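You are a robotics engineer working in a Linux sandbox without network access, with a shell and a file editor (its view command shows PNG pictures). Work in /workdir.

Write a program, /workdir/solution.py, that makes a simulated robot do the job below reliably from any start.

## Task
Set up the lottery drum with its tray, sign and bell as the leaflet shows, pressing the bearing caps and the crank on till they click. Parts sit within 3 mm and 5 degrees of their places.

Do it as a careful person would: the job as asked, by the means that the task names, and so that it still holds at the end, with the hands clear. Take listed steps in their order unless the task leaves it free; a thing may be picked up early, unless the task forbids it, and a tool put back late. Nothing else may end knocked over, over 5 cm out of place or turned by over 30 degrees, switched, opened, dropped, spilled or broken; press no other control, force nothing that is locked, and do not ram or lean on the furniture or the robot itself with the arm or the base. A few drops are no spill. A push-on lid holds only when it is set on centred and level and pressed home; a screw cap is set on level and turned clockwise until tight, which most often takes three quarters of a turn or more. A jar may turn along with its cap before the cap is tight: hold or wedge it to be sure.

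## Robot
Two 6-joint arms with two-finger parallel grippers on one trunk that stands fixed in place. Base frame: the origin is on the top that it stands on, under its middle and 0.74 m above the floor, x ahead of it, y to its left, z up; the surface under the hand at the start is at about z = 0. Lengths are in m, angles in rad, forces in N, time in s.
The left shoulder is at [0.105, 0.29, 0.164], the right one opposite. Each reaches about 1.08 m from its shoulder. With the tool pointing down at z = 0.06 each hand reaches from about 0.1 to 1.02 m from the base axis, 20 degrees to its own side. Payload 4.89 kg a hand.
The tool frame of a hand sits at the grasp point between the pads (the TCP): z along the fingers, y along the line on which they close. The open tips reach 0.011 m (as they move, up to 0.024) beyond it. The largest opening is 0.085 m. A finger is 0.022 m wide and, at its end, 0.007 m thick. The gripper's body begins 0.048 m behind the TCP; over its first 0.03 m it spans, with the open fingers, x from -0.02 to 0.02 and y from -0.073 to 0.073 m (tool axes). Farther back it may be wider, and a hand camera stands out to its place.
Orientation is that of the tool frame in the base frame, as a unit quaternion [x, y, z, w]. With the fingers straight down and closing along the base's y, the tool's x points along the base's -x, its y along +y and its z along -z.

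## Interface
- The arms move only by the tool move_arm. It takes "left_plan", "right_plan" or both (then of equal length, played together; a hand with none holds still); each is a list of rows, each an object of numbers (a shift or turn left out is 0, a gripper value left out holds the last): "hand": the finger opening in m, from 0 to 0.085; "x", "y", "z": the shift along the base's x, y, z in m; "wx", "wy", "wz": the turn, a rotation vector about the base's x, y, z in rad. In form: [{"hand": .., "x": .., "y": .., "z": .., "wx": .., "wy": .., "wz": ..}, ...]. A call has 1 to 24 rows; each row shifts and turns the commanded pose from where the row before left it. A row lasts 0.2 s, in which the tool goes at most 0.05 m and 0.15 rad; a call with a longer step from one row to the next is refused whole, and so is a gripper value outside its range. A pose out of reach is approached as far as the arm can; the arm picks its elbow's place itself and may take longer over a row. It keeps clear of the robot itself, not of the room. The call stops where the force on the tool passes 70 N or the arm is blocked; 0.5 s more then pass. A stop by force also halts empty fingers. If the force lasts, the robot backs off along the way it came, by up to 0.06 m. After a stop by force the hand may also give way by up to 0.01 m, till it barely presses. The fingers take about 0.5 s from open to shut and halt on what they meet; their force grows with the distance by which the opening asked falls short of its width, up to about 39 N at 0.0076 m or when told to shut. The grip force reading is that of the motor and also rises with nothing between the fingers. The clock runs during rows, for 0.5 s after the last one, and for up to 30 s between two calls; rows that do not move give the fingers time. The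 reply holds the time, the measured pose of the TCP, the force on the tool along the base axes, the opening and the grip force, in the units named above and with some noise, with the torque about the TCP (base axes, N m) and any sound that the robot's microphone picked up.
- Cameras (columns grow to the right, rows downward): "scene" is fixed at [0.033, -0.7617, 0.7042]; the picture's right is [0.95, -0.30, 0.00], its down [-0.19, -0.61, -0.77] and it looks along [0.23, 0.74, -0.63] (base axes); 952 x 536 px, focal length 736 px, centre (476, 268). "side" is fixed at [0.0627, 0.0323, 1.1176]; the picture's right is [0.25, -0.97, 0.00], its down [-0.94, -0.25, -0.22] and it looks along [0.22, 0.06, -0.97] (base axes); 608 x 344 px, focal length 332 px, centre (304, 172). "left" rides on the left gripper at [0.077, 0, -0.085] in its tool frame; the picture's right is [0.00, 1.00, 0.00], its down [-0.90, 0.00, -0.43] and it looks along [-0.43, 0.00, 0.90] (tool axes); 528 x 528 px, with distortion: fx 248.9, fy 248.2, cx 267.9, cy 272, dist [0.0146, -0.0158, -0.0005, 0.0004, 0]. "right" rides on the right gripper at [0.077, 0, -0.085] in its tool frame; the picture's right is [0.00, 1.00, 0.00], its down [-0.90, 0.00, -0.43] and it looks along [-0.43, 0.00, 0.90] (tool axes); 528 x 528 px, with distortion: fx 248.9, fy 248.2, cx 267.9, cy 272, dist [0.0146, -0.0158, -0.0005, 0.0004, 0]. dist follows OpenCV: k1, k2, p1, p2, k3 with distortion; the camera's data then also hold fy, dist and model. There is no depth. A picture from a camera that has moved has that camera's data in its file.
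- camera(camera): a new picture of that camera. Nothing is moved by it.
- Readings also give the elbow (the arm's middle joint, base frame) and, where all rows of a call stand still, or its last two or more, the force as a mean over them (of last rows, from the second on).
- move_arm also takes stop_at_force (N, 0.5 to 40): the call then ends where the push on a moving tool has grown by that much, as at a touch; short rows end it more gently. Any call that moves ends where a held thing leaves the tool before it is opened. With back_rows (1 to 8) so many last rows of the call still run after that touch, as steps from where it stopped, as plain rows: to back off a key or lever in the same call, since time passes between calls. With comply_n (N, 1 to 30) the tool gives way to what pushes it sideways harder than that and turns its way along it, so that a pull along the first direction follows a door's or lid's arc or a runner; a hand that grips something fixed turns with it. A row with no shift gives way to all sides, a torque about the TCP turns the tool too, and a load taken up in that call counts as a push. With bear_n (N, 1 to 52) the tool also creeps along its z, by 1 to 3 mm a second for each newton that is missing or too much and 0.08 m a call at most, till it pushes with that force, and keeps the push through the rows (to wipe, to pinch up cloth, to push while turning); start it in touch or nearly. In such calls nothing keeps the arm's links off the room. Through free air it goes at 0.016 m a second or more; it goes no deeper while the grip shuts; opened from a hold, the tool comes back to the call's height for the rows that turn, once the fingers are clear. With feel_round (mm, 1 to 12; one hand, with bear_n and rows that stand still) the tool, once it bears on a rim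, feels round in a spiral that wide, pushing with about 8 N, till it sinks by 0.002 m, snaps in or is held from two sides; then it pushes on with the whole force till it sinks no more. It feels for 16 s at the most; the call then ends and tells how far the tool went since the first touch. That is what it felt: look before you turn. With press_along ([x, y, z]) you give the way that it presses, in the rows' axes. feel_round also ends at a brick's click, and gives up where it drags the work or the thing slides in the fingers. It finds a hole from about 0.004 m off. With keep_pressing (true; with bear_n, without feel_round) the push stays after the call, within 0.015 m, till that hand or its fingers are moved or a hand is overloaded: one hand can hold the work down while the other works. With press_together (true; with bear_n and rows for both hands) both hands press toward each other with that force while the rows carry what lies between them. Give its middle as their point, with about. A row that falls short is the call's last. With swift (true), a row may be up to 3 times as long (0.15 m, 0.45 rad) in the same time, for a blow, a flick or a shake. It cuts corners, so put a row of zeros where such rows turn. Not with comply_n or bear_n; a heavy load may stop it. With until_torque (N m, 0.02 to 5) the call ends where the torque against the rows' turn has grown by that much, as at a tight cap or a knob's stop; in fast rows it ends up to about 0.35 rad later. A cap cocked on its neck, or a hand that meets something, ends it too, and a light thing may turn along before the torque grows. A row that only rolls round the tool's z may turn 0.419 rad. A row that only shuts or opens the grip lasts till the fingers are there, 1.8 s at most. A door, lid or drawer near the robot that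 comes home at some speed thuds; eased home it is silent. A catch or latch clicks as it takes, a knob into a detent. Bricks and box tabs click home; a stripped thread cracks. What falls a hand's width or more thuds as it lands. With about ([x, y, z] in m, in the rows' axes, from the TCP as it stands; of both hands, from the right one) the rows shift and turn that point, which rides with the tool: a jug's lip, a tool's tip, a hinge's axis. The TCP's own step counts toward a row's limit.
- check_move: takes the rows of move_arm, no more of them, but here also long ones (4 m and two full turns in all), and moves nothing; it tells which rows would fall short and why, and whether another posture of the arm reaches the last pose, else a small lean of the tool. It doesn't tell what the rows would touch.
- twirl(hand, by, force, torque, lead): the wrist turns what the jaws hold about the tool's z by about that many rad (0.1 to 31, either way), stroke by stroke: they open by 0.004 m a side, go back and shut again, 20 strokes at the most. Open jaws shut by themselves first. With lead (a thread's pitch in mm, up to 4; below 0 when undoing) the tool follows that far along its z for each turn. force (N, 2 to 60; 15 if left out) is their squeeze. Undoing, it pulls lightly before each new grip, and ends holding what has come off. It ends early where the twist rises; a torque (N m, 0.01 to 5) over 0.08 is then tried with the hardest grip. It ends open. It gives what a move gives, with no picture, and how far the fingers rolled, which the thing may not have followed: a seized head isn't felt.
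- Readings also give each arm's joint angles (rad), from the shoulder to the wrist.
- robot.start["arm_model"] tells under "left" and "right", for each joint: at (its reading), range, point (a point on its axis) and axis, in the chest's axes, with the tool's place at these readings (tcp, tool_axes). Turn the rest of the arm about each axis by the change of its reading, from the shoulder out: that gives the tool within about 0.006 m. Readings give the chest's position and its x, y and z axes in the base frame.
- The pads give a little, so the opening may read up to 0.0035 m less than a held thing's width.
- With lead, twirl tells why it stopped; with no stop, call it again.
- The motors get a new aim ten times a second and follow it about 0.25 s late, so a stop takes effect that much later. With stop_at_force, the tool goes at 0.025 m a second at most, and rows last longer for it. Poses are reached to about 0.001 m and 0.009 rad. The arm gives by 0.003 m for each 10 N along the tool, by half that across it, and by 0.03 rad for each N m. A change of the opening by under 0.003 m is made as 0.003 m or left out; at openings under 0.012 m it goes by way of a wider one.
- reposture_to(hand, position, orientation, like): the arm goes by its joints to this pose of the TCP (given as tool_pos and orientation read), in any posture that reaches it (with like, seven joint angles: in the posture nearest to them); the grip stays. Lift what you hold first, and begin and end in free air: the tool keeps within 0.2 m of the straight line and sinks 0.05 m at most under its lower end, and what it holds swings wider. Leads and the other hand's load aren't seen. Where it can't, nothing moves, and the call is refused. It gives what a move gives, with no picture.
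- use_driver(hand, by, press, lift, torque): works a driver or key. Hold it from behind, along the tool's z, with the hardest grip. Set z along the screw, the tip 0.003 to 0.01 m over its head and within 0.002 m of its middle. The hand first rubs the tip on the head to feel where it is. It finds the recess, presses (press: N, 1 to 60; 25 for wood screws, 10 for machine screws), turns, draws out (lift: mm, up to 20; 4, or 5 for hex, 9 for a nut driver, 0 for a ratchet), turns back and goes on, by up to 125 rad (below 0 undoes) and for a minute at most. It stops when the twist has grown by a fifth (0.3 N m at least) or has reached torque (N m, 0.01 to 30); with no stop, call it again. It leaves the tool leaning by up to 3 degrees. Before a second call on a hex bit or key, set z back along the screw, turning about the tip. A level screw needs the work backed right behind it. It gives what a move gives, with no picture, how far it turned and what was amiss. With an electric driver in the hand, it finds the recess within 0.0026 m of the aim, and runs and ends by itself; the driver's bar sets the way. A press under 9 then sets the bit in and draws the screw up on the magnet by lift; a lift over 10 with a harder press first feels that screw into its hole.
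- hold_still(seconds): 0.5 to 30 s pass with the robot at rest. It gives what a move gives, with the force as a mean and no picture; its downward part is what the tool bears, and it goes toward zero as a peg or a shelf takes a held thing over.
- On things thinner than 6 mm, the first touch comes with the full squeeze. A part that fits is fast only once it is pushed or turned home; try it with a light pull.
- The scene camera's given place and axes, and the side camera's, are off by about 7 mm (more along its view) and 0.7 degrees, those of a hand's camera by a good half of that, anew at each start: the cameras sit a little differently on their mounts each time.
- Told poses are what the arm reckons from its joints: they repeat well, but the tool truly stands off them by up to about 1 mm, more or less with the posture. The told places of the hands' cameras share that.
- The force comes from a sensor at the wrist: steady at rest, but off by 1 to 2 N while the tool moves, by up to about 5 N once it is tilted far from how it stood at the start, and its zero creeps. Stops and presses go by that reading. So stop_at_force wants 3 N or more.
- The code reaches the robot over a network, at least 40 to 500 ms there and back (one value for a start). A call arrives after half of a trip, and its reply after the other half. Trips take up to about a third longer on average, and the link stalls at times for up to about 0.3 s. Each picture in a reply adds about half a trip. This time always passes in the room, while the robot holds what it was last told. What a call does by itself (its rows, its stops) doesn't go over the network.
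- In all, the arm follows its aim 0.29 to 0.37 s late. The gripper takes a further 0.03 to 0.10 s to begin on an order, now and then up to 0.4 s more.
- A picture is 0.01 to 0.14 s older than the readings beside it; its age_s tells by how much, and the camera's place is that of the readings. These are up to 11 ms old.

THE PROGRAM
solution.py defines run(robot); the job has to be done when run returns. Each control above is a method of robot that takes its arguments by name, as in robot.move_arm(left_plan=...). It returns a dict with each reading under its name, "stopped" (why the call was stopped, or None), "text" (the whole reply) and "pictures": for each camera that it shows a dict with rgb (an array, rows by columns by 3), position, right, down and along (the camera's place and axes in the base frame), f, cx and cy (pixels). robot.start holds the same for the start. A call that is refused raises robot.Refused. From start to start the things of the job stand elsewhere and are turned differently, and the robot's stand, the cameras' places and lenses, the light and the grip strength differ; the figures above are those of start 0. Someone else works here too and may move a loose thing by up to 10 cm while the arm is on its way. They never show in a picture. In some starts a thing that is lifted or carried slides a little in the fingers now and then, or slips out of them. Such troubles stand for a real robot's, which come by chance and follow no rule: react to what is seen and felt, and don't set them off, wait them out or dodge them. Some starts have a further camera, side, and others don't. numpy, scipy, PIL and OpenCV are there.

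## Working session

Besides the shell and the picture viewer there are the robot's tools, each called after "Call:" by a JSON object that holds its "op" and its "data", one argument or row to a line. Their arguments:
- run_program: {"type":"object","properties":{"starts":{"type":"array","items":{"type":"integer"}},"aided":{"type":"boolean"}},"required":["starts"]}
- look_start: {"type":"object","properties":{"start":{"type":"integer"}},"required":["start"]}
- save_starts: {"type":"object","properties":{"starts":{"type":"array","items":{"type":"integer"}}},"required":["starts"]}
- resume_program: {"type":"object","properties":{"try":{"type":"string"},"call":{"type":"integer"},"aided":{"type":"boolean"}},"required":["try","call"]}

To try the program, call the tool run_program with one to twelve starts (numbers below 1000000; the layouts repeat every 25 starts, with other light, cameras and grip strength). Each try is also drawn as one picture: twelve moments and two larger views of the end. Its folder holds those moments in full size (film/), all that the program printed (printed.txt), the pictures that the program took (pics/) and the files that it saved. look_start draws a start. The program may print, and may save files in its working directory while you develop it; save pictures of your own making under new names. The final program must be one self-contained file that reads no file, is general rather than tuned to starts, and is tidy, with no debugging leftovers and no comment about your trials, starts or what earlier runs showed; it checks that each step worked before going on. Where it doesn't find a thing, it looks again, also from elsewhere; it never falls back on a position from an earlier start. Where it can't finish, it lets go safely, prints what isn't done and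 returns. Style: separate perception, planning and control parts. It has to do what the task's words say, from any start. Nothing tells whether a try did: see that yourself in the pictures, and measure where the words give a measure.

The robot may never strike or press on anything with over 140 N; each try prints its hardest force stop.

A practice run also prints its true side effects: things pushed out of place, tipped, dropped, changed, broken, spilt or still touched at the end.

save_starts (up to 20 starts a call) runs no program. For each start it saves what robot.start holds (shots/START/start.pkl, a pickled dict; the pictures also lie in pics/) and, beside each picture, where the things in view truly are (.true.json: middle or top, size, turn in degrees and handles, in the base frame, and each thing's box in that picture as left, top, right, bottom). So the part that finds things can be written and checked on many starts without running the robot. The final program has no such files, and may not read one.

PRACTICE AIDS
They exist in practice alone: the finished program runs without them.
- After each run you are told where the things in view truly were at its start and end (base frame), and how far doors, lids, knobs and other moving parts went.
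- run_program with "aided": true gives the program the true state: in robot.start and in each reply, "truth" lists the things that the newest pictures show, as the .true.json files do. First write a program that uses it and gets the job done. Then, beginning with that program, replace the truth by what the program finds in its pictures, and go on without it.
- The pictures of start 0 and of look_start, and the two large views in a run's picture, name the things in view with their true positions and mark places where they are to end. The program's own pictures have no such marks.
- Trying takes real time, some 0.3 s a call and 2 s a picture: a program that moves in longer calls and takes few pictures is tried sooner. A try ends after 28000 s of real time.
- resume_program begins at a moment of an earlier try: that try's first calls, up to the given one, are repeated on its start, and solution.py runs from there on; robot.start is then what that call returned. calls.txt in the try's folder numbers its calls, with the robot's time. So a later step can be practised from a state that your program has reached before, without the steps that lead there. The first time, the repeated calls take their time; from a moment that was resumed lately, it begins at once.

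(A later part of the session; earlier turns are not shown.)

```bash
cd /workdir && cat src/c_robot.py src/d_perception.py
```

```text
# =============================================================================
# The robot: its joints, its links as balls and its gripper as solids
# =============================================================================

HANDS = ("left", "right")
OTHER = {"left": "right", "right": "left"}
MIRROR = {"left": np.array([1.0, -1.0, 1.0, 1.0]), "right": np.ones(4)}
ARM_FOOT = np.array([0.06, -0.42, 0.0])
SHOULDER_HEIGHT, UPPER_ARM, FOREARM, WRIST_LINK, TOOL_LENGTH = 0.164, 0.425, 0.3922, 0.1, 0.242
UPPER_ARM_SIDE, FOREARM_SIDE, WRIST_SIDE = 0.138, 0.007, 0.134
JOINT_LOW = np.array([-2.85, -1.55, 0.25, -1.05, 0.35, -2.92])
JOINT_HIGH = np.array([2.85, 1.85, 2.78, 4.65, 2.79, 2.92])
WIDEST = 0.085
DOWN = np.diag([-1.0, 1.0, -1.0, 1.0])
CAMERA = shift(0.077, 0, -0.085) @ turn(-25.5 * DEG * Y) @ turn(90 * DEG * Z)

# Balls along the arm: from which joint to which, how many, their radius, and how far the robot keeps off them.
LINKS = ((0, 0, 1, 0.08, 0.012), (0, 1, 4, 0.066, 0.022), (1, 2, 3, 0.066, 0.022), (2, 3, 9, 0.056, 0.024),
         (3, 4, 3, 0.066, 0.042), (4, 5, 10, 0.047, 0.016), (5, 6, 4, 0.05, 0.008), (6, 7, 3, 0.05, 0.008),
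         (7, 8, 3, 0.046, 0.008))
LINK_OF_BALL = np.concatenate([[index] * link[2] for index, link in enumerate(LINKS)])
BALL_RADII, BALL_MARGINS = np.array([link[3:] for link in LINKS])[LINK_OF_BALL].T


def mirrored(hand, poses):
    return poses * MIRROR[hand] * MIRROR[hand][:, None]


def forward(hand, joints):
    """The tool's poses and the centres of the arm's balls for rows of joint angles."""
    pan, lift, bend, pitch, yaw, roll = np.atleast_2d(joints).T[:, :, None]
    ahead, aside = np.cos(pan) * X + np.sin(pan) * Y, np.cos(pan) * Y - np.sin(pan) * X

    def leaning(angle):
        return np.sin(angle) * ahead + np.cos(angle) * Z

    link = leaning(lift + bend + np.pi / 2 - pitch)
    along = np.cos(yaw) * aside + np.sin(yaw) * np.cross(aside, link)
    across = -np.cos(roll) * link - np.sin(roll) * np.cross(along, link)
    chain = np.cumsum(np.broadcast_arrays(
        ARM_FOOT, SHOULDER_HEIGHT * Z, UPPER_ARM_SIDE * aside, UPPER_ARM * leaning(lift),
        (FOREARM_SIDE - UPPER_ARM_SIDE) * aside, FOREARM * leaning(lift + bend),
        (WRIST_SIDE - FOREARM_SIDE) * aside, WRIST_LINK * link, 0.075 * along), axis=0)
    poses = np.tile(np.eye(4), (len(pan), 1, 1))
    poses[:, :3] = np.stack([across, np.cross(along, across), along, chain[7] + TOOL_LENGTH * along], axis=2)
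    balls = [chain[a] + share * (chain[b] - chain[a]) for a, b, count, *_ in LINKS for share in np.linspace(0, 1, count)]
    return mirrored(hand, poses), np.stack(balls, axis=1) * MIRROR[hand][:3]


def joints_for(hand, pose):
    """The elbow-up joint angles for a pose of the tool, or None where it is out of reach."""
    pose = mirrored(hand, pose)
    along = pose[:3, 2]
    wrist = pose[:3, 3] - TOOL_LENGTH * along - ARM_FOOT - SHOULDER_HEIGHT * Z
    reach = np.hypot(*wrist[:2])
    if reach < WRIST_SIDE + 0.02:
        return None
    pan = np.arctan2(wrist[1], wrist[0]) - np.arcsin(WRIST_SIDE / reach)
    ahead, aside = np.array([np.cos(pan), np.sin(pan), 0]), np.array([-np.sin(pan), np.cos(pan), 0])
    link = unit(np.cross(along, aside))
    out, up = (wrist - WRIST_LINK * link) @ np.c_[ahead, Z]
    cosine = (out ** 2 + up ** 2 - UPPER_ARM ** 2 - FOREARM ** 2) / (2 * UPPER_ARM * FOREARM)
    if abs(cosine) > 1:
        return None
    bend = np.arccos(cosine)
    lift = np.arctan2(out, up) - np.arctan2(FOREARM * np.sin(bend), UPPER_ARM + FOREARM * cosine)
    pitch = 1.8 + wrap(lift + bend + np.pi / 2 - np.arctan2(link @ ahead, link[2]) - 1.8)
    roll = np.arctan2(-np.cross(along, link) @ pose[:3, 0], -link @ pose[:3, 0])
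    joints = np.array([pan, lift, bend, pitch, np.arccos(np.clip(along @ aside, -1, 1)), roll])
    return joints if np.all((joints > JOINT_LOW) & (joints < JOINT_HIGH)) else None


def fingertip(opening):
    """How far the fingertips reach beyond the TCP."""
    return 57.15 * MM * np.sqrt(1 - (opening / 2 / (57.15 * MM) - 0.1045) ** 2) - 32.6 * MM


@functools.lru_cache(maxsize=None)
def _gripper(opening):
    half, tip = opening / 2, fingertip(opening * MM) / MM
    widest = 61 + 12 * opening / 85
    pieces = (([(half, tip), (half + 7, tip), (half + 13, tip - 9), (half + 13, tip - 42), (half, tip - 42)], 11.2),
              ([(half + 2, tip - 38), (half + 14, tip - 38), (half + 31, tip - 44), (half + 31, tip - 58),
                (half + 2, tip - 58)], 16),
              ([(half + 2, tip - 48), (half + 31, tip - 48), (widest, -62), (widest, -92), (12, -92), (8, -75)], 20))
    solids = [Solid(np.array([(x, side * y, z) for y, z in points for x in (-depth, depth)]) * MM)
              for points, depth in pieces for side in (-1, 1)]
    palm = [(i * x, j * y, z) for x, y, z in ((15, 26, -48), (21, 42, -72), (26, 42, -100)) for i in (-1, 1) for j in (-1, 1)]
    solids += [Solid(np.array(palm) * MM), turned([(-170, 40), (-98, 40)], None, sides=12),
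               box((-53, -28), (-18, 18), (-121, -83)), box((35, 99), (-18, 18), (-122, -86))]
    return Shape(solids, spacing=8 * MM)


def gripper(opening):
    return _gripper(int(round(opening / MM)))


MAST = Shape(
    [turned([(0, 52), (52, 52)], None, sides=12), turned([(52, 25), (90, 25)], None, sides=12),
     box((-118, 77), (-42, 42), (86, 107)),
     Solid(place(shift(0.01, 0, 0.1) @ turn(-16 * DEG * Y), turned([(0, 23), (1000, 23)], None, sides=12).corners))],
    spacing=20 * MM)
ARM_FEET = Shape([turned([(0, 76), (230, 76)], None, centre=ARM_FOOT * MIRROR[hand][:3] / MM, sides=12) for hand in HANDS],
                 spacing=20 * MM)

# =============================================================================
# Perception
# =============================================================================

# Ranges of redness, yellowness and log brightness, all relative to the table's top.
COLOURS = {
    "black": ((-0.07, 0.06), (-0.09, 0.06), (-9.0, -0.62)),
    "brown": ((0.09, 0.30), (0.02, 0.22), (-2.1, -0.4)),
    "wood": ((0.035, 0.19), (0.09, 0.33), (-1.5, 0.2)),
    "gold": ((0.03, 0.22), (0.20, 0.50), (-1.6, 0.2)),
    "red": ((0.21, 1.00), (-0.10, 0.13), (-2.0, 0.0)),
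    "rack": ((0.01, 0.11), (0.02, 0.14), (-2.1, -0.7)),
    "card": ((0.025, 0.30), (0.02, 0.30), (-1.3, 0.1)),
    "handle": ((0.05, 0.28), (0.00, 0.18), (-2.6, -0.8)),
}
SOFTNESS = (0.012, 0.012, 0.12)


def _tones(light):
    """Redness, yellowness and log brightness of each pixel, taking the bright grey in the picture as white."""
    samples = light[::4, ::4].reshape(-1, 3) + 1e-4
    logs = np.log(samples)
    casts, cast = logs[:, ::2] - logs[:, 1:2], np.zeros(2)
    bright = logs[:, 1] > np.percentile(logs[:, 1], 55)
    for radius in (0.6, 0.4, 0.2, 0.15):
        offset = np.linalg.norm(casts - cast, axis=1)
        grey = bright & (offset <= max(radius, np.percentile(offset[bright], 3)))
        cast = np.median(casts[grey], axis=0)
    levels = (cv2.GaussianBlur(light, (0, 0), 0.6) / np.median(samples[grey], axis=0)) ** (1 / 2.2) + 0.04
    total = levels.sum(axis=2)
    return np.dstack([(levels[..., 0] - levels[..., 1]) / total, (levels[..., 1] - levels[..., 2]) / total, np.log(total / 3)])


class View:
    """One picture of a hand's camera, with what the robot itself hides in it."""

    def __init__(self, picture, tool, mount, bodies, balls):
        axes = Rotation.from_matrix(np.c_[picture["right"], picture["down"], picture["along"]]).as_matrix()
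        self.told, self.tool, self.mount = frame(axes, picture["position"]), tool, mount
        self.focal = np.array([picture["f"], picture.get("fy", picture["f"])])
        self.middle = np.array([picture["cx"], picture["cy"]])
        self.lens = np.array(picture.get("dist", np.zeros(5)), float)
        self.light = (picture["rgb"].astype(np.float32) / 255) ** 2.2
        self.tones = _tones(self.light)
        self.size = np.array(self.light.shape[1::-1])
        self.bodies, self.balls = bodies, balls
        self._maps, self._blocked = {}, None

    @property
    def pose(self):
        return self.told @ self.mount

    @property
    def eye(self):
        return self.pose[:3, 3]

    def project(self, points):
        """Pixels of points; those that the lens does not take in land far outside."""
        local = place(inverse(self.pose), points)
        flat = np.clip(local[..., :2] / np.maximum(local[..., 2:], 1e-4), -1.6, 1.6)
        x, y = flat[..., 0], flat[..., 1]
        k1, k2, p1, p2, _ = self.lens
        square = np.minimum(x * x + y * y, 2.4)
        bent = flat * (1 + square * (k1 + square * k2))[..., None]
        bent += np.stack([2 * p1 * x * y + p2 * (square + 2 * x * x), p1 * (square + 2 * y * y) + 2 * p2 * x * y], axis=-1)
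        return bent * self.focal + self.middle

    def colour(self, name):
        """How well each pixel matches a colour, from 0 to 1."""
        if name not in self._maps:
            low, high = np.array(COLOURS[name], np.float32).T
            inside = np.minimum(self.tones - low, high - self.tones) / np.array(SOFTNESS, np.float32)
            self._maps[name] = np.clip(0.5 + 0.35 * inside.min(axis=2), 0, 1)
        return self._maps[name]

    def read(self, image, pixels):
        column, row = np.moveaxis(np.clip(np.rint(pixels), 0, self.size - 1).astype(int), -1, 0)
        return image[row, column]

    def framed(self, pixels):
        return np.all((pixels > 4) & (pixels < self.size - 5), axis=-1)

    def behind_robot(self, points):
        """Which points have a part of the robot between them and the camera."""
        eye, sights = self.eye, points - self.eye
        hidden = np.zeros(len(points), bool)
        for shape, pose in self.bodies:
            into = inverse(pose)
            hidden |= shape.hides(place(into, points), place(into, eye))
        centres, radii = self.balls
        shares = np.clip(sights @ (centres - eye).T / (sights ** 2).sum(axis=1)[:, None], 0, 1)
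        return hidden | (np.linalg.norm(eye + shares[..., None] * sights[:, None] - centres, axis=2) < radii).any(axis=1)

    def open(self, pixels):
        """Which pixels show the room, not the robot."""
        if self._blocked is None:
            grid = np.stack(np.meshgrid(*(np.arange(2, size, 6.0) for size in self.size)), axis=-1)
            rays = np.dstack([(grid - self.middle) / self.focal, np.ones(grid.shape[:2])]) @ self.pose[:3, :3].T
            lengths = np.minimum(1.0, (self.eye[2] - 0.01) / np.maximum(-rays[..., 2:], 1e-6))
            hidden = self.behind_robot((self.eye + rays * lengths).reshape(-1, 3)).reshape(grid.shape[:2])
            blocked = cv2.resize(hidden.astype(np.uint8), tuple(self.size), interpolation=cv2.INTER_NEAREST)
            near = cv2.dilate(blocked, np.ones((29, 29), np.uint8)) & (self.colour("black") > 0.5)
            _, labels = cv2.connectedComponents(near | blocked)
            self._blocked = cv2.dilate(np.isin(labels, labels[blocked > 0]).astype(np.uint8), np.ones((7, 7), np.uint8)) > 0
        return self.framed(pixels) & ~self.read(self._blocked, pixels)


def _behind(view, points, others):
    """Which points have one of some things, given as shapes and poses, between them and the camera."""
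    hidden = np.zeros(len(points), bool)
    for shape, pose in others:
        into = inverse(pose)
        hidden |= shape.hides(place(into, points), place(into, view.eye))
    return hidden


def _edges_in(view, shape, pose):
    """The shape's edge points that face the camera: their indices, pixels, outward directions, and which are outline."""
    sights = unit(place(inverse(pose), view.eye) - shape.edge_points)
    front = [(normals * sights).sum(axis=1) > 0.0 for normals in shape.edge_faces]
    rim = front[0] != front[1]
    picked = np.flatnonzero(rim | (front[0] & ~shape.edge_rounded))
    local = shape.edge_points[picked]
    outward = shape.edge_faces[0][picked] + shape.edge_faces[1][picked]
    pixels, along, out = view.project(place(pose, local + MM * np.array([0 * local, shape.edge_ways[picked], outward])))
    across = unit(along - pixels)[:, ::-1] * (1, -1)
    across *= np.where((across * (out - pixels)).sum(axis=1) < 0, -1, 1)[:, None]
    return picked, pixels, across, rim[picked]


class Edges:
    """The edge points of a shape that a view shows, each with the steps in brightness found across it."""

    def __init__(self, view, shape, pose, others, reach, held=False):
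        picked, pixels, across, rim = _edges_in(view, shape, pose)
        points = place(pose, shape.edge_points[picked])
        seen = view.framed(pixels) & ~shape.hides(shape.edge_points[picked], place(inverse(pose), view.eye))
        picked, pixels, across, rim, points = (a[seen] for a in (picked, pixels, across, rim, points))
        side = (across @ view.pose[:3, :2].T) * np.linalg.norm(points - view.eye, axis=1)[:, None] * 2.5 / view.focal[0]
        beside = np.vstack([points - side, points + side])
        hidden = _behind(view, beside, others) | (view.behind_robot(beside) if held else ~view.open(view.project(beside)))
        seen = ~hidden.reshape(2, -1).any(axis=0)
        picked, pixels, across, rim = (a[seen] for a in (picked, pixels, across, rim))

        offsets = pixels[None] - pixels[:, None]
        apart = np.abs(np.einsum("ijk,ik->ij", offsets, across))
        aside = np.abs(np.einsum("ijk,ik->ij", offsets, across[:, ::-1] * (1, -1)))
        crowded = (apart > 0.7) & (apart < 3.0) & (aside < 4) & (np.abs(across @ across.T) > 0.93)
        kept = rim | ~(crowded & rim).any(axis=1)
        self.view, self.local, self.groups = view, shape.edge_points[picked[kept]], shape.edge_colours[picked[kept]]
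        self.pixels, self.across, self.rim = pixels[kept], across[kept], rim[kept]
        self.weights = np.where(self.rim, 1.0, 0.6) * np.where((crowded & kept).any(axis=1)[kept], 0.3, 1.0)
        self.steps, self.strengths = self._scan(reach) if kept.any() else np.zeros((2, 0, 3))

    def _scan(self, reach):
        """The three strongest steps across each edge point: how far out they lie and how strong they are."""
        places = np.arange(-reach - 1.5, reach + 1.6, 0.5)
        lines = self.pixels[:, None] + places[:, None] * self.across[:, None]
        profile = 0
        for aside in (-1.5, -0.5, 0.5, 1.5):
            spots = (lines + aside * (self.across[:, ::-1] * (1, -1))[:, None]).astype(np.float32)
            profile = profile + cv2.remap(self.view.light, spots[..., 0], spots[..., 1], cv2.INTER_CUBIC) / 4
        slope = np.linalg.norm(profile[:, 4:] - profile[:, :-4], axis=2)
        level = np.linalg.norm(profile[:, 4:] + profile[:, :-4], axis=2)[:, 1:-1] + 0.03
        before, here, after = slope[:, :-2], slope[:, 1:-1], slope[:, 2:]
        strength = np.where((here > before) & (here >= after), here / level, 0.0)
        spot = places[3:-3] + 0.25 * (before - after) / np.minimum(before - 2 * here + after, -1e-9)
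        best = np.argsort(-strength, axis=1)[:, :3]
        return np.take_along_axis(spot, best, axis=1), np.take_along_axis(strength, best, axis=1)
< truncated lines 276-307 >
...= shift(*place(pose, shape.centre)) if axes is None else axes
    count = 12 if calibrate else 6
    prior = np.diag(1 / np.r_[spread, MOUNT_SPREAD][:count] ** 2)
    state, start = np.zeros(count), pose
    for reach in reaches:
        sets = [edges for view in views for edges in [Edges(view, shape, pose, others, reach, held)] if len(edges.local) > 3]
        for width in np.array([0.6, 0.45, 0.35, 0.3]) * reach:
            matrix, vector = prior.copy(), -prior @ state
            for edges in sets:
                misses, fits = edges.match(pose, width)
                slopes = edges.slopes(pose, axes)
                if calibrate:
                    slopes = np.c_[slopes, -edges.slopes(pose, edges.view.pose)]
                weights = fits * edges.weights * min(1.0, 60 / len(fits)) / (0.5 * width) ** 2
                matrix += slopes.T @ (slopes * weights[:, None])
                vector += slopes.T @ (misses * weights)
            step = np.linalg.solve(matrix, vector)
            state += step
            pose = axes @ twist(state[:6]) @ inverse(axes) @ start
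            if calibrate:
                views[0].mount[:] = views[0].mount @ twist(step[6:])
    return pose


def _mean_of_groups(values, groups):
    """A mean in which each group of points counts about the same, and how much there was to go by."""
    parts = [(values[groups == name].mean(), min((groups == name).sum() / 12, 1.0)) for name in set(groups)]
    weight = sum(share for _, share in parts)
    return sum(value * share for value, share in parts) / max(weight, 1e-9), weight


def likeness(shape, pose, views, others=(), held=False):
    """How well pictures show a shape at a pose, from 0 to 1, and the largest share of it that one of them takes in."""
    scores, weights, largest = [], [], 0.0
    for view in views:
        eye = place(inverse(pose), view.eye)
        facing = (shape.skin_normals * unit(eye - shape.skin)).sum(axis=1) > 0.25
        facing &= np.isin(shape.skin_colours, list(COLOURS))
        facing[facing] = ~shape.hides(shape.skin[facing] + 0.1 * MM * shape.skin_normals[facing], eye)
        points, names = place(pose, shape.skin[facing]), shape.skin_colours[facing]
        pixels = view.project(points)
        seen = (view.framed(pixels) & ~view.behind_robot(points)) if held else view.open(pixels)
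        seen[seen] = ~_behind(view, points[seen], others)
        edges = Edges(view, shape, pose, others, 2.5, held) if seen.sum() > 4 else None
        if edges is None or len(edges.local) < 5:
            continue
        matches = np.zeros(len(points))
        for name in set(names):
            matches[names == name] = view.read(view.colour(name), pixels[names == name])
        colour, _ = _mean_of_groups(matches[seen], names[seen])
        counted = edges.rim | (edges.groups == "")
        support, _ = _mean_of_groups(edges.match(pose, 2.0)[1][counted], edges.groups[counted])
        scores.append(np.sqrt((0.1 + 0.9 * colour) * support ** 1.5))
        weights.append(seen.mean() ** 2 / np.linalg.norm(eye - shape.centre))
        largest = max(largest, seen.mean())
    return (np.average(scores, weights=weights) if scores else 0.0), largest


# A patch of the table: the pose of its middle, and how far it reaches along that pose's x and y.
Area = namedtuple("Area", "middle reach")


def grid_of(area, step):
    xs, ys = (np.arange(-reach, reach + step / 2, step) for reach in area.reach)
    return place(area.middle, xs[:, None, None] * X + ys[:, None] * Y)


def _colourful(shape, height, views, grid, step, others, count):
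    """The points of a grid at which the pictures show most of a shape's colours."""
    points, total, weight = grid.reshape(-1, 3) + height * Z, 0.0, 0.15
    for view in views:
        pixels = view.project(points)
        found = np.max([view.read(view.colour(name), pixels) for name in set(shape.skin_colours) & set(COLOURS)], axis=0)
        seen = view.open(pixels)
        seen[seen & (found > 0.1)] = ~_behind(view, points[seen & (found > 0.1)], others)
        total, weight = total + found * seen, weight + seen
    evidence, size = (total / weight).reshape(grid.shape[:2]), 0.45 * shape.radius / step
    evidence = cv2.GaussianBlur(evidence, (0, 0), size) - 0.7 * cv2.GaussianBlur(evidence, (0, 0), 3 * size)
    peaks = (evidence == cv2.dilate(evidence, np.ones((5, 5)))) & (evidence > 0.03)
    return grid[peaks][np.argsort(-evidence[peaks])[:count]]


def _contrasts(shape, pose, views, shifts):
    """For a pose under each of some shifts: how much more the shape's colours lie within its outline than around it."""
    total, weight = np.zeros(len(shifts)), 0.25
    for view in views:
        facing = (shape.skin_normals * unit(place(inverse(pose), view.eye) - shape.skin)).sum(axis=1) > 0.3
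        facing = np.flatnonzero(facing & np.isin(shape.skin_colours, list(COLOURS)))
        facing = facing[::max(1, len(facing) // 120)]
        picked, _, across, rim = _edges_in(view, shape, pose)
        rim = np.flatnonzero(rim & np.isin(shape.edge_colours[picked], list(COLOURS)))
        rim = rim[::max(1, len(rim) // 60)]
        margin = np.clip(0.12 * shape.radius * view.focal[0] / np.linalg.norm(place(pose, shape.centre) - view.eye), 2.5, 9)
        means = []
        for points, out, names in ((shape.skin[facing], 0.0, shape.skin_colours[facing]),
                                   (shape.edge_points[picked[rim]], margin * across[rim], shape.edge_colours[picked[rim]])):
            spots, found, counted = view.project(place(pose, points) + shifts[:, None]) + out, 0.0, 1e-6
            seen = view.open(spots)
            for name in set(names):
                own = names == name
                share = 1 / np.sqrt(own.sum())
                found = found + share * (view.read(view.colour(name), spots[:, own]) * seen[:, own]).sum(axis=1)
                counted = counted + share * seen[:, own].sum(axis=1)
            means.append((found / counted, seen.mean(axis=1) if len(names) else 0.0))
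        total += (means[0][0] - 0.8 * means[1][0]) * means[0][1] ** 2
        weight += means[0][1] ** 2
    return total / weight


def _best_views(views, shape, point, count):
    """The views that take in most of a shape at a point, from nearest."""
    around = point + 0.6 * shape.radius * np.vstack([np.zeros(3), X, -X, Y, -Y])
    worth = [view.open(view.project(around)).mean() ** 3 / np.linalg.norm(view.eye - point) for view in views]
    return [views[k] for k in np.argsort(worth)[::-1][:count] if worth[k] > 0.1]


def _scored(shape, pose, views, others):
    """Fits a rough pose in the views that show it best.  Gives its likeness and the fitted pose."""
    near = _best_views(views, shape, place(pose, shape.centre), 4)
    pixels = shape.radius * near[0].focal[0] / np.linalg.norm(near[0].eye - pose[:3, 3]) if near else 0
    pose = fit(shape, pose, near, others, reaches=(np.clip(0.2 * pixels, 5, 10), 4, 2.5))
    return likeness(shape, pose, near, others)[0], pose


def polish(shape, pose, views, others):
    """Fits a pose and poses around it, the half-turned one too, for as long as that improves the likeness."""
    best, step = _scored(shape, pose, views, others), max(4 * MM, shape.radius / 11)
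    for _ in range(4):
        score, pose = best
        changes = [shift(*step * way) for way in (X, -X, Y, -Y)] + [turn(np.pi * Z, pose[:3, 3])]
        changes += [turn(angle * DEG * Z, place(pose, shape.centre)) for angle in (-9, 9)]
        best = max([best] + [_scored(shape, change @ pose, views, others) for change in changes], key=first)
        if best[0] < score + 0.02:
            break
    return best


def _refined(shape, guesses, views, others, count):
    """Fits the most promising of some guessed poses.  Gives them best first, each with its likeness."""
    guesses, tried, found = sorted(guesses, key=first, reverse=True), [], []

    def beside(one, other):
        return np.linalg.norm(place(one, shape.centre) - place(other, shape.centre)) < shape.radius

    for contrast, pose in guesses:
        if contrast < max(0.12, 0.4 * guesses[0][0]) or len(tried) >= count:
            break
        close = [old for old in tried if beside(old, pose)]
        if len(close) < max(4, count // 3) and not any(gap(old, pose)[1] < 25 * DEG for old in close):
            tried.append(pose)
            found.append(_scored(shape, pose, views, others))
    found.sort(key=first, reverse=True)
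    for index, (score, pose) in enumerate(found):
        if index == 0 or (score > 0.6 * found[0][0] and sum(beside(pose, other) for _, other in found[:index]) < 2):
            found[index] = max(found[index], polish(shape, pose, views, others), key=first)
    return sorted(found, key=first, reverse=True)


def search(shape, rests, turns, views, area, others=(), floor=lambda points: 0 * points[..., 0], seeds=8):
    """Likely poses of a shape that rests in an area, best first, each with its likeness."""
    step = max(6 * MM, shape.radius / 6)
    grid = grid_of(area, step)
    grid[..., 2] = floor(grid)
    shifts = max(3 * MM, shape.radius / 9) * np.array([(i, j, 0) for i in range(-4, 5) for j in range(-4, 5)])
    guesses = []
    for seed in _colourful(shape, place(rests[0], shape.centre)[2], views, grid, step, others, seeds):
        near = _best_views(views, shape, seed + place(rests[0], shape.centre), 3)
        for rest, angle in itertools.product(rests, turns) if near else []:
            pose = shift(*seed) @ turn(angle * Z) @ rest
            contrasts = _contrasts(shape, pose, near, shifts)
            guesses.append((contrasts.max(), shift(*shifts[contrasts.argmax()]) @ pose))
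    found = _refined(shape, guesses, views, others, seeds + 2 * len(rests))
    return [(score, pose) for score, pose in found if room_among(place(pose, shape.probes), others).min() > -6 * MM]


def search_leaflet(views):
    """The likeliest pose of the leaflet, which stands beyond the kit and faces the robot, with its likeness."""
    middle = shift(0.6, 0.05)
    shifts, guesses = grid_of(Area(np.eye(4), (0.14, 0.36)), 8 * MM).reshape(-1, 3), []
    for angle in np.arange(-20, 21, 4) * DEG:
        contrasts = _contrasts(LEAFLET, middle @ turn(angle * Z), views, shifts)
        guesses.append((contrasts.max(), shift(*shifts[contrasts.argmax()]) @ middle @ turn(angle * Z)))
    return (_refined(LEAFLET, guesses, views, (), 1) or [(0.0, None)])[0]


def walls_around(leaflet, views):
    """The planes of the wall behind the leaflet and of the one at the table's left edge, where a dark gap shows it."""
    along, out = np.arange(-0.55, 0.05, 0.015), np.arange(0.45, 0.9, 0.003)
    best, left = 0.1, leaflet @ shift(y=0.52)
    for angle in np.arange(-2, 2.1, 0.5) * DEG:
        axes = leaflet @ turn(angle * Z)
        points = place(axes, along[:, None, None] * X + out[:, None] * Y)
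        total, count = 0.0, 0.0
        for view in views:
            pixels = view.project(points)
            level, seen = view.read(view.tones[..., 2], pixels), view.open(pixels)
            seen = seen[:, :-4] & seen[:, 4:]
            total = total + (np.clip(level[:, :-4] - level[:, 4:], -0.1, 0.4) * seen).sum(axis=0)
            count = count + seen.sum(axis=0)
        steps = total / np.maximum(count, len(along) / 2)
        if steps.max() > best:
            best, left = steps.max(), axes @ shift(y=out[steps.argmax() + 2])
    return [-inverse(leaflet @ shift(x=0.09))[0], -inverse(left)[1]]


def search_roll(shape, pose, views, others, span):
    """Turns a shape about its own x axis, by at most a span, to where the pictures show it best."""
    spread = np.array([0.7 * MM, 0.5 * MM, 0.3 * MM, 8 * DEG, 0.2 * DEG, 0.3 * DEG])
    found = []
    for angle in np.linspace(-span, span, 1 + 2 * int(span / (9 * DEG))):
        rolled = fit(shape, pose @ turn(angle * X), views, others, spread, axes=pose)
        found.append((likeness(shape, rolled, views, others)[0], rolled))
    return max(found, key=first)


def between_pads(shape, pose, view):
    """How well a view shows a shape at about a pose between the fingers of its own hand."""
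    return likeness(shape, fit(shape, pose, [view], spread=IN_PADS, axes=view.tool, held=True), [view], held=True)[0]


def slid_in_hand(shape, gripped, views):
    """A held shape's pose in the tool's frame, given where it was gripped and that it may since have slid down."""
    down, slides = unit(-views[-1].tool[2, :3] * (1, 0, 1)), np.arange(-3, 22, 0.5) * MM
    scores = np.zeros(len(slides))
    for view, (index, slide) in itertools.product(views, enumerate(slides)):
        pose = view.tool @ shift(*slide * down) @ gripped
        edges = Edges(view, shape, pose, (), 4.0, held=True)
        if len(edges.local) > 2:
            pixels_per_mm = edges.slopes(pose, view.tool)[:, :3] @ down * MM
            weights = np.minimum(pixels_per_mm ** 2, 1.0) * np.where(edges.rim, 1.0, 0.2)
            scores[index] += edges.match(pose, 2.5)[1] @ weights / (weights.sum() + 2)
    slide = slides[scores.argmax()]
    return shift(*slide * down) @ gripped if slide > 2.4 * MM else gripped


class Scene:
    """Where the things stand.  A part that sits on another moves with it."""

    def __init__(self):
        self.poses, self.holders, self.walls = {}, {}, []
        self.doubtful = set()

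    def add(self, name, pose, holder=None):
        self.poses[name], self.holders[name] = pose, holder

    def remove(self, name):
        del self.poses[name], self.holders[name]

    def group(self, name):
        return [name] + [part for other, holder in self.holders.items() if holder == name for part in self.group(other)]

    def move(self, name, pose):
        change = pose @ inverse(self.poses[name])
        for other in self.group(name):
            self.poses[other] = change @ self.poses[other]

    def whole(self, name):
        """The shape of a thing together with all that sits on it."""
        group, into = self.group(name), inverse(self.poses[name])
        return joined(*[(kind_of(part).shape, into @ self.poses[part]) for part in group]) if group[1:] else kind_of(name).shape

    def floor(self, points):
        """The height of what lies under some points: the table or the base."""
        if "base" not in self.poses:
            return 0 * points[..., 0]
        return BASE_TOP * MM * np.all(np.abs(place(inverse(self.poses["base"]), points)[..., :2]) < BASE.high[:2], axis=-1)

    def bodies(self, *left_out):
        return [(kind_of(name).shape, pose) for name, pose in self.poses.items() if name not in left_out]

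    def seat(self, name):
        return self.poses["base"] @ STEPS[name].seat

    def roll_of(self, name):
        """How far the drum or the crank is turned about the axle from where the leaflet shows it."""
        relative = inverse(self.seat(name)) @ self.poses[name]
        return np.arctan2(relative[2, 1], relative[1, 1])
```

```bash
cd /workdir && sed -n 165,205p src/d_perception.py; cat src/e_planning.py
```

```text
        level = np.linalg.norm(profile[:, 4:] + profile[:, :-4], axis=2)[:, 1:-1] + 0.03
        before, here, after = slope[:, :-2], slope[:, 1:-1], slope[:, 2:]
        strength = np.where((here > before) & (here >= after), here / level, 0.0)
        spot = places[3:-3] + 0.25 * (before - after) / np.minimum(before - 2 * here + after, -1e-9)
        best = np.argsort(-strength, axis=1)[:, :3]
        return np.take_along_axis(spot, best, axis=1), np.take_along_axis(strength, best, axis=1)

    def match(self, pose, spread):
        """For the shape at a pose: how far each point is from its likeliest step, and how well that fits."""
        moved = ((self.view.project(place(pose, self.local)) - self.pixels) * self.across).sum(axis=1)
        misses = self.steps - moved[:, None]
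        fits = np.clip((self.strengths - 0.03) / 0.17, 0, 1) / (1 + (misses / spread) ** 2) ** 2
        best, rows = fits.argmax(axis=1), np.arange(len(fits))
        return misses[rows, best], fits[rows, best]

    def slopes(self, pose, axes):
        """How each point moves across its edge with a shift and turn in some axes."""
        points = place(pose, self.local)
        here = self.view.project(points)
        gradient = np.stack([((self.view.project(points + 1e-5 * way) - here) * self.across).sum(axis=1) / 1e-5
                             for way in axes[:3, :3].T], axis=1)
        return np.c_[gradient, np.cross(place(inverse(axes), points), gradient)]


# How far a pose may be off in a fit: its shift, then its turn.
FIXED = 1e-6
LYING = np.array([15 * MM, 15 * MM, FIXED, FIXED, FIXED, 12 * DEG])
SEATED = np.array([1.5 * MM] * 3 + [1.5 * DEG] * 3)
IN_PADS = np.array([2 * MM, FIXED, 5 * MM, FIXED, 3 * DEG, FIXED])
MOUNT_SPREAD = np.array([4 * MM] * 3 + [0.5 * DEG] * 3)


def fit(shape, pose, views, others=(), spread=LYING, axes=None, reaches=(7, 4, 2.5), held=False, calibrate=False):
    """Moves a shape's pose, within the spread of a shift and turn in some axes, until its edges lie on the pictures'.

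    With calibrate, the mount of the views' camera is corrected as well.
    """
    axes = shift(*place(pose, shape.centre)) if axes is None else axes
    count = 12 if calibrate else 6
    prior = np.diag(1 / np.r_[spread, MOUNT_SPREAD][:count] ** 2)
    state, start = np.zeros(count), pose

# =============================================================================
# Planning
# =============================================================================

FAR = 0.04            # clearances are not measured beyond this
TRAVEL_MARGIN = 0.02  # kept on the way from one place to another
WORK_MARGIN = 1.2 * MM
ARM_PADDING = 0.008
SHOULDER_ROOM = 0.082
JOINT_LEVERS = np.array([0.6, 0.6, 0.45, 0.3, 0.3, 0.1])


class Space:
    """What one arm has to stay clear of: table, walls, things, itself and, if its joints are given, the other arm."""

    def __init__(self, hand, walls=(), bodies=(), other_joints=None, other_opening=WIDEST, other_load=None,
                 pans=(-np.pi, np.pi), shunned=(), mishaps=()):
        self.hand, self.pans, self.shunned, self.mishaps = hand, pans, shunned, mishaps
        self.planes = np.array([(0, 0, 1, 0)] + list(walls), float)
        tools, balls = forward(OTHER[hand], np.zeros(6) if other_joints is None else other_joints)
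        counted = LINK_OF_BALL <= (1 if other_joints is None else len(LINKS))
        self.other_balls, self.other_radii = balls[0, counted], (BALL_RADII + BALL_MARGINS)[counted]
        bodies = list(bodies)
        if other_joints is not None:
            bodies.append((gripper(other_opening), tools[0]))
        if other_load is not None:
            bodies.append((other_load[0], tools[0] @ other_load[1]))
        self.bodies = [(shape, inverse(pose)) for shape, pose in bodies]

    def clearance(self, joints, opening, load=None, table=True):
        """The least room around arm, gripper and load, for each row of joint angles."""
        joints = np.atleast_2d(joints)
        tools, balls = forward(self.hand, joints)
        probes = gripper(opening).probes
        if load is not None:
            probes = np.vstack([probes, place(load[1], load[0].probes)])
        points = np.einsum("nij,mj->nmi", tools[:, :3, :3], probes) + tools[:, None, :3, 3]
        middle = probes.mean(axis=0)
        middles, spread = tools[:, :3, :3] @ middle + tools[:, :3, 3], np.linalg.norm(probes - middle, axis=1).max()
        moving = np.flatnonzero(LINK_OF_BALL >= 3)[2:]
        links, radii = balls[:, moving], BALL_RADII[moving] + ARM_PADDING
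        wide = radii + np.clip(BALL_MARGINS[moving] - ARM_PADDING / 2, 0, 0.02)

        room = np.where((joints[:, 0] > self.pans[0]) & (joints[:, 0] < self.pans[1]), FAR, -FAR)
        for posture in self.shunned:
            room[np.abs(joints - posture) @ JOINT_LEVERS < 0.05] = -FAR
        for plane in self.planes[0 if table else 1:]:
            room = np.min([room, (points @ plane[:3] + plane[3]).min(axis=1),
                           (links @ plane[:3] + plane[3] - radii).min(axis=1)], axis=0)
        for shape, into in self.bodies:
            rows = np.flatnonzero(shape.within(place(into, middles), spread + FAR))
            local = place(into, points[rows])
            near = shape.within(local, FAR)
            np.minimum.at(room, rows[near.nonzero()[0]], shape.distance(local[near]))
            local = place(into, links)
            near = shape.within(local, wide.max() + FAR)
            np.minimum.at(room, near.nonzero()[0], shape.distance(local[near]) - wide[near.nonzero()[1]])

        own = np.isin(LINK_OF_BALL, (0, 1, 2, 3, 5))
        others = np.broadcast_to(self.other_balls, (len(tools),) + self.other_balls.shape)
        centres = np.concatenate([others, balls[:, own]], axis=1)
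        sizes = np.r_[self.other_radii, (BALL_RADII + BALL_MARGINS)[own]]
        rows, picks = np.nonzero(np.linalg.norm(centres - middles[:, None], axis=2) < sizes + spread + FAR)
        np.minimum.at(room, rows, np.linalg.norm(points[rows] - centres[rows, picks, None], axis=2).min(axis=1) - sizes[picks])
        apart = np.linalg.norm(links[:, :, None] - self.other_balls, axis=3) - radii[:, None] - self.other_radii
        wrist, trunk = LINK_OF_BALL >= 6, LINK_OF_BALL <= 3
        folded = (np.linalg.norm(balls[:, wrist, None] - balls[:, None, trunk], axis=3)
                  - BALL_RADII[wrist, None] - BALL_RADII[trunk])
        return np.min([room, apart.min(axis=(1, 2)), folded.min(axis=(1, 2))], axis=0)

    def room_along(self, poses, opening, load=None):
        """The least clearance over some poses of the tool; negative where one is out of reach."""
        path = reach_all(self.hand, poses)
        return -1.0 if path is None else self.clearance(path, opening, load).min()


def free_pans(hand, pan, bodies):
    """How far an arm can pan each way from an angle before its low shoulder comes too near one of some things."""
    pans = pan + np.arange(-150, 151) * 0.02
    shoulders = forward(hand, pans[:, None] * np.eye(6)[0])[1][:, LINK_OF_BALL == 2][:, -1]
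    points = np.vstack([place(pose, shape.probes) for shape, pose in bodies])
    points = points[np.linalg.norm(points - shoulders.mean(axis=0), axis=1) < UPPER_ARM_SIDE + 1.2 * SHOULDER_ROOM]
    room = np.linalg.norm(shoulders[:, None] - points, axis=2).min(axis=1, initial=1.0)
    barred = pans[room < min(SHOULDER_ROOM, room[150] - 0.5 * MM)]
    return barred[barred < pan].max(initial=-np.pi), barred[barred > pan].min(initial=np.pi)


def between(start, end, step=0.01):
    """Evenly spaced poses on the straight way from one pose to another, both included."""
    way, spin = end[:3, 3] - start[:3, 3], rotation_between(start, end)
    count = max(1, int(np.ceil(max(np.linalg.norm(way), 0.15 * np.linalg.norm(spin)) / step - 1e-6)))
    return [shift(*way * share) @ turn(spin * share, start[:3, 3]) @ start for share in np.linspace(0, 1, count + 1)]


def reach_all(hand, poses):
    """Joint angles for a run of poses, or None unless the arm can go through them without a flip."""
    path = [joints_for(hand, pose) for pose in poses]
    if any(joints is None for joints in path) or np.abs(np.diff(path, axis=0)).max(initial=0) > 1.0:
        return None


def sweep(start, end):
    return np.linspace(start, end, 2 + int(np.abs(end - start) @ JOINT_LEVERS / 0.025))


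def _rise(space, joints, opening, load, lowest):
    """The free way up from a posture, if need be back from under something first: joint angles, heights and clearances."""
    pose, ways = forward(space.hand, joints)[0][0], []
    for back in (0, 4, 8):
        poses = [backed_off(pose, 0.01 * step) for step in range(back + 1)]
        poses += [shift(z=up) @ poses[-1] for up in np.arange(0.01, 0.46 - poses[-1][2, 3], 0.01)]
        path = [joints]
        for reached in (joints_for(space.hand, pose) for pose in poses[1:]):
            if reached is None or np.abs(reached - path[-1]).max() > 0.5:
                break
            path.append(reached)
        room = space.clearance(path, opening, load)
        free = np.logical_and.accumulate(room >= min(room[0] - 1.5 * MM, 4 * MM))
        end = 1 + np.flatnonzero(free & (room >= min(room[free].max() - MM, TRAVEL_MARGIN)))[-1]
        ways.append((np.array(path[:end]), np.array(poses)[:end, 2, 3], room[:end]))
        if room[end - 1] >= TRAVEL_MARGIN or poses[end - 1][2, 3] >= lowest:
            break
    return max(ways, key=lambda way: way[2][-1])


def _detour(free_part, start, goal):
    """Grows a tree of free moves from each end until they meet.  Gives the corners of the way, or None."""
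    random, trees = np.random.default_rng(0), ([[start]], [[goal]])
    for turn_number in range(240):
        target = start + random.uniform() * (goal - start) + random.normal(size=6) * (0.4, 0.3, 0.4, 0.4, 0.3, 0.9)
        target, ends = np.clip(target, JOINT_LOW + 0.15, JOINT_HIGH - 0.15), []
        for tree in trees[::1 if turn_number % 2 else -1]:
            branch = min(tree, key=lambda way: np.abs(way[-1] - target) @ JOINT_LEVERS)
            reached = free_part(branch[-1], target)
            tree.append(branch + [reached])
            ends.append(reached)
            target = reached
        if np.array_equal(*ends):
            way, corners = trees[0][-1] + trees[1][-1][-2::-1], [0]
            while corners[-1] < len(way) - 1:
                corners.append(next(k for k in range(len(way) - 1, corners[-1], -1) if k == corners[-1] + 1
                                    or np.array_equal(free_part(way[corners[-1]], way[k]), way[k])))
            return [way[k] for k in corners]
    return None


def plan_route(space, start, goal, opening, load=None, lowest=0.0):
    """A free way in joint angles: up, across and down.  Gives the tool's poses and their clearances, or None."""
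    if space.clearance(goal, opening, load) < -MM:
        return None
    rises = [_rise(space, joints, opening, load, lowest) for joints in (start, goal)]
    lowest = max(lowest, min(heights[0] for _, heights, _ in rises))
    for extra, search in ((0, False), (0.03, False), (0.07, False), (0.12, False), (0.2, False), (0.06, True)):
        tops = [min(np.searchsorted(heights, lowest + extra - 5 * MM), len(heights) - 1) for _, heights, _ in rises]
        up, down = (path[:top + 1] for (path, _, _), top in zip(rises, tops))
        floor = min(lowest, *(heights[top] for (_, heights, _), top in zip(rises, tops))) - 0.025
        margin = TRAVEL_MARGIN
        if search:
            margin = min(0.6 * margin, *(room[top] - 1.5 * MM for (_, _, room), top in zip(rises, tops)))

        def free_part(a, b):
            way = sweep(a, b)
            free = (space.clearance(way, opening, load) >= margin) & (forward(space.hand, way)[0][:, 2, 3] >= floor)
            return b if free.all() else way[max(np.argmin(free) - 2, 0)]

        corners = [up[-1], down[-1]]
        if free_part(*corners) is not corners[1]:
            corners = _detour(free_part, *corners) if search else None
        if corners is not None:
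            path = np.vstack([up[:-1]] + [sweep(a, b)[:-1] for a, b in zip(corners, corners[1:])] + [down[::-1]])
            return forward(space.hand, path)[0], space.clearance(path, opening, load)
    return None


def parks(space):
    """Free joint angles, high over the table, where an arm can wait."""
    options = np.array([(pan, lift, bend, lift + bend, np.pi / 2, 0.0)
                        for lift, bend in ((-0.25, 1.4), (0.0, 1.05), (0.0, 0.65))
                        for pan in (-0.85, -0.45, 0.0, 0.45, 0.95, 1.35)])
    return options[space.clearance(options, WIDEST) > TRAVEL_MARGIN]


def plan_park(hand, options, work, opening, other_opening=WIDEST, load=None):
    """Of the other arm's options, the first that leaves this hand's work most room; and that room."""
    best = None, -1.0
    for option in options:
        room = Space(hand, other_joints=option, other_opening=other_opening).clearance(work, opening, load, table=False).min()
        if room > best[1] + 3 * MM:
            best = option, room
        if room >= FAR:
            break
    return best


def rank_poses(space, poses, costs, now, opening, load=None, margin=0.6 * TRAVEL_MARGIN):
    """The free ones of some poses of the tool, each with its cost, which counts the way there and the lack of room."""
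    options = [(joints, pose, cost) for pose, cost in zip(poses, costs)
               for joints in [joints_for(space.hand, pose)] if joints is not None]
    rooms = space.clearance([option[0] for option in options], opening, load) if options else []
    return [(cost + 0.15 * np.abs(joints - now).max() + 2 * (1 - room / FAR) + 0.3 * strain(joints), pose)
            for (joints, pose, cost), room in zip(options, rooms) if room > margin]


def looks_at(point, height, bodies, earlier=()):
    """Poses of the tool at a height whose camera takes in a point, and their costs.

    Upright ones cost least; those cost more that have something in the way or repeat an earlier eye's direction.
    """
    poses, costs = [], []
    tilts = np.array([(0, 0, 0), (0, 20, 0), (0, -20, 0), (25, 0, 0), (-25, 0, 0), (0, 40, 0), (0, -40, 0)]) * DEG
    for bearing, tilt, aside in itertools.product(np.arange(12) * 30 * DEG, tilts, (0.0, 0.07)):
        pose = shift(*point) @ turn(bearing * Z) @ turn(tilt) @ DOWN @ shift(x=-aside)
        pose = backed_off(pose, (pose[2, 3] - height) / pose[2, 2])
        eye = place(pose, CAMERA[:3, 3])
        alike = max([unit(eye - point) @ unit(other - point) for other in earlier], default=0.0)
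        poses.append(pose)
        costs.append(0.8 * np.linalg.norm(tilt) + 12 * max(alike - 0.86, 0))
    sights = np.linspace(point, [place(pose, CAMERA[:3, 3]) for pose in poses], 16)[2:]
    blocked = room_among(sights.reshape(-1, 3), bodies).reshape(14, -1).min(axis=0)
    return poses, np.array(costs) + 2 * np.clip(1 - blocked / 0.015, 0, 1.5)


Grasp = namedtuple("Grasp", "tool width cost")
Carry = namedtuple("Carry", "hand grasp opening target cost")
STEEPEST = 56 * DEG
RELEASE_GAP, STAND_OFF, LIFT = 0.011, 0.06, 0.021


def grasps_of(grips):
    """All the tool's poses in a part's own frame that its grips allow."""
    grasps = []
    for grip in grips:
        across = Z if abs(grip.axis[2]) < 0.5 else X
        for roll, closing in itertools.product(np.arange(24) * 15 * DEG, (grip.axis, -grip.axis)):
            along = turn(roll * grip.axis)[:3, :3] @ across
            for rank, depth in enumerate(grip.depths):
                origin = np.array(grip.point) * MM + (depth * MM - fingertip(grip.width * MM)) * along
                tool = frame(np.c_[np.cross(closing, along), closing, along], origin)
                grasps.append(Grasp(tool, grip.width * MM, grip.cost + 0.25 * rank))
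    return grasps


def backed_off(tool, distance):
    return tool @ shift(z=-distance)


def strain(joints):
    """A cost that grows as joints come near their limits."""
    spare = np.minimum(joints - JOINT_LOW, JOINT_HIGH - joints)
    return np.maximum(1 - spare / 0.25, 0).sum()


def grasp_room(space, shape, pose, grasp, opening, taking=False):
    """The clearance of a hand that takes a part from a pose, or that lowers it there and lets go."""
    tool, lifted = pose @ grasp.tool, shift(z=LIFT) @ pose @ grasp.tool
    if shape.distance(place(grasp.tool, gripper(opening).probes)).min() < 2.5 * MM:
        return -1.0
    room = space.room_along([backed_off(tool, back) for back in (0, 0.02, 0.04, STAND_OFF)], opening)
    if room < WORK_MARGIN:
        return room
    above = space.room_along([shift(z=up) @ tool for up in (0, 0.015, 0.04, 0.07, 0.1)], grasp.width)
    if taking and above < WORK_MARGIN:
        way = [backed_off(lifted, back) for back in (0, 0.02, 0.05, 0.08)]
        above = space.room_along(way + [shift(z=0.05) @ way[-1]], grasp.width, (shape, inverse(grasp.tool)))
    return min(room, above)


def work_of(hand, *tools):
    """The joint angles at and over some poses of the tool, which the other arm has to leave free."""
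    poses = [shift(z=up) @ tool for tool in tools for up in (0, 0.06, 0.13, 0.2)]
    return np.array([joints for joints in (joints_for(hand, pose) for pose in poses) if joints is not None])


def release_opening(grasp):
    return min(grasp.width + RELEASE_GAP, WIDEST)


def _effort(space, tool, steepest=STEEPEST):
    """What it costs a hand to work at a pose; more where that has gone wrong before, infinite where it cannot."""
    joints = joints_for(space.hand, tool) if slant(tool) < steepest else None
    if joints is None:
        return np.inf
    gaps = [gap(tool, other) for other in space.mishaps]
    return slant(tool) + 0.3 * strain(joints) + sum(0.2 + 0.3 * (angle < 20 * DEG) for distance, angle in gaps if distance < 0.025)


def plan_carry(spaces, kind, pose, targets, leads_on=lambda hand, target, tool: True):
    """The best hand, grasp and target for taking a part from its pose to one of the targets, or None."""
    options = []
    for grasp, hand in itertools.product(grasps_of(kind.grips), spaces):
        pick = pose @ grasp.tool
        cost = grasp.cost + _effort(spaces[hand], pick) + 0.6 * abs(pick[1, 3] - ARM_FOOT[1] * MIRROR[hand][1])
        for target in targets if np.isfinite(cost) else []:
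            total = cost + _effort(spaces[hand], target @ grasp.tool) + 0.05 * gap(pose, target)[1]
            options += [Carry(hand, grasp, min(grasp.width + spare, WIDEST), target, total + extra)
                        for spare, extra in ((0.02, 0), (RELEASE_GAP, 0.3)) if np.isfinite(total)]
    waiting = {hand: parks(space) for hand, space in spaces.items()}
    known, best = {}, None

    def room_at(where, option, opening):
        key = (option.hand, id(where), id(option.grasp), opening)
        if key not in known:
            known[key] = grasp_room(spaces[option.hand], kind.shape, where, option.grasp, opening, where is pose)
        return known[key]

    for option in sorted(options, key=lambda option: option.cost):
        if best is not None and option.cost > best.cost - 0.15:
            break
        hand, tools = option.hand, (pose @ option.grasp.tool, option.target @ option.grasp.tool)
        room = room_at(pose, option, option.opening)
        if room > WORK_MARGIN:
            room = min(room, room_at(option.target, option, release_opening(option.grasp)))
        cost = option.cost + 1.2 * max(1 - room / (6 * MM), 0)
        if room > WORK_MARGIN and (best is None or cost < best.cost):
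            room = min(plan_park(hand, waiting[OTHER[hand]], work_of(hand, tool), option.opening)[1] for tool in tools)
            cost += 1.0 - room / FAR
            if room > 5 * MM and (best is None or cost < best.cost) and leads_on(hand, option.target, tools[1]):
                best = option._replace(cost=cost)
    return best


def plan_put(space, load, targets, leads_on=lambda hand, target, tool: True):
    """The best of some targets for a part that is already in the hand, or None."""
    grasp, options = load.grasp._replace(tool=inverse(load.pose)), []
    for target in targets:
        cost = _effort(space, target @ grasp.tool)
        room = grasp_room(space, load.shape, target, grasp, release_opening(grasp)) if np.isfinite(cost) else -1.0
        if room > -MM:
            options.append((cost + 1.2 * max(1 - room / (6 * MM), 0) + 0.3 * gap(target, load.target)[1], target))
    return next((target for _, target in sorted(options, key=first)
                 if leads_on(space.hand, target, target @ grasp.tool)), None)


def free_stops(kind, points, bodies):
    """For each of the few roomiest of some points on the table: the poses in which a part can be set down there."""
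    room = room_among(points + 0.01 * Z, bodies)
    worth = np.minimum(room, 0.11) - 0.15 * np.linalg.norm(points - 0.36 * X, axis=1)
    worth[room < kind.shape.radius + 0.02] = -np.inf
    for _ in range(4):
        if np.isfinite(worth.max()):
            spot = points[worth.argmax()]
            worth[np.linalg.norm(points - spot, axis=1) < 0.12] = -np.inf
            yield [shift(*spot) @ turn(angle * Z) @ rest for angle in np.arange(8) * 45 * DEG for rest in kind.rests]


def plan_relay(spaces, kind, pose, targets, stops, leads_on):
    """A carry to a stop on the table from which the part can be taken on to one of the targets, or None."""
    known = {}

    def goes_on(hand, stop, tool):
        if id(stop) not in known:
            known[id(stop)] = stop, plan_carry(spaces, kind, stop, targets, leads_on)
        return known[id(stop)][1] is not None

    return next(filter(None, (plan_carry(spaces, kind, pose, here, goes_on) for here in stops)), None)


def cap_presses(seat, outward):
    """Poses of the shut hand with its fingertips on a cap, on the side away from the drum, and their costs."""
    tip = seat @ turn(-90 * DEG * Z) @ shift(5 * MM * outward, 0, CAP.high[2] + MM)
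    options = [(tip @ turn(roll * X) @ turn(2 * DEG * outward * Y) @ DOWN @ shift(z=-fingertip(0)) @ flip, 4 * abs(roll))
               for roll in np.array([0, 10, -10, 20, -20]) * DEG for flip in (SAME, HALF_TURN)]
    return zip(*options)


BACKING_GAP = 0.012


def backings(space, base):
    """Free poses of the shut hand with the edge of its fingertips just behind the axle's short end, best first."""
    end, options = base @ shift(DRUM.low[0] - MM, AXLE_Y * MM, AXLE_Z * MM), []
    for tilt, roll, flip in itertools.product((30, 42), (0, 20, -20, 40, -40, 55, -55), (SAME, HALF_TURN)):
        pose = end @ turn(roll * DEG * X) @ turn(-tilt * DEG * Y) @ DOWN @ shift(0.0112, 0, -fingertip(0)) @ flip
        aside = shift(*-BACKING_GAP * base[:3, 0]) @ pose
        if space.room_along([pose], 0) > 0 and space.room_along(between(aside, shift(z=0.12) @ aside, 0.03), 0) > 6 * MM:
            options.append((_effort(space, pose, np.pi), pose))
    return [pose for _, pose in sorted(options, key=first)]


def plan_backing(space, options, base, target, tool):
    """The other hand's pose behind the axle that leaves this hand room to bring the crank and slide it on, or None."""
    start, load = shift(*(STEPS["crank"].entry + 0.008) * base[:3, 0]) @ tool, (CRANK, inverse(tool) @ target)
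    way, opening = between(start, shift(z=0.2) @ start, 0.03), KINDS["crank"].grips[0].width * MM + RELEASE_GAP
    if space.room_along(way, opening, load) < 4 * MM:
        return None
    postures = [joints_for(OTHER[space.hand], pose) for pose in options]
    best, room = plan_park(space.hand, postures, reach_all(space.hand, [tool] + way), opening, 0, load)
    return next((pose for pose, joints in zip(options, postures) if joints is best and room > TRAVEL_MARGIN), None)


Stroke = namedtuple("Stroke", "hand poses angle")
DRUM_GRIP = Grip((0, 0, 0), X, 54, (-45,), 0)


def plan_stroke(spaces, axle, angle):
    """A hand's poses for turning the mounted drum by an angle, or by as much of it as can be done; or None."""
    opening = DRUM_GRIP.width * MM + RELEASE_GAP
    uprights = [grasp.tool for grasp in grasps_of([DRUM_GRIP]) if slant(grasp.tool) < DEG]
    for part in (angle, angle / 2, angle / 3):
        for middle, upright, hand in itertools.product(np.array([0, 12, -12, 24, -24]) * DEG, uprights, spaces):
            poses = [axle @ turn((middle + part * share) * X) @ upright for share in np.linspace(-0.5, 0.5, 13)]
            ends = [backed_off(poses[0], 0.05), backed_off(poses[-1], 0.05)]
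            way = [shift(z=0.06) @ ends[0], ends[0], *poses, ends[1], shift(z=0.06) @ ends[1]]
            if (max(map(slant, poses)) < STEEPEST and spaces[hand].room_along(way, opening) > 4 * MM
                    and plan_park(hand, parks(spaces[OTHER[hand]]), reach_all(hand, way), opening)[1] > 0.02):
                return Stroke(hand, poses, part)
    return None
```

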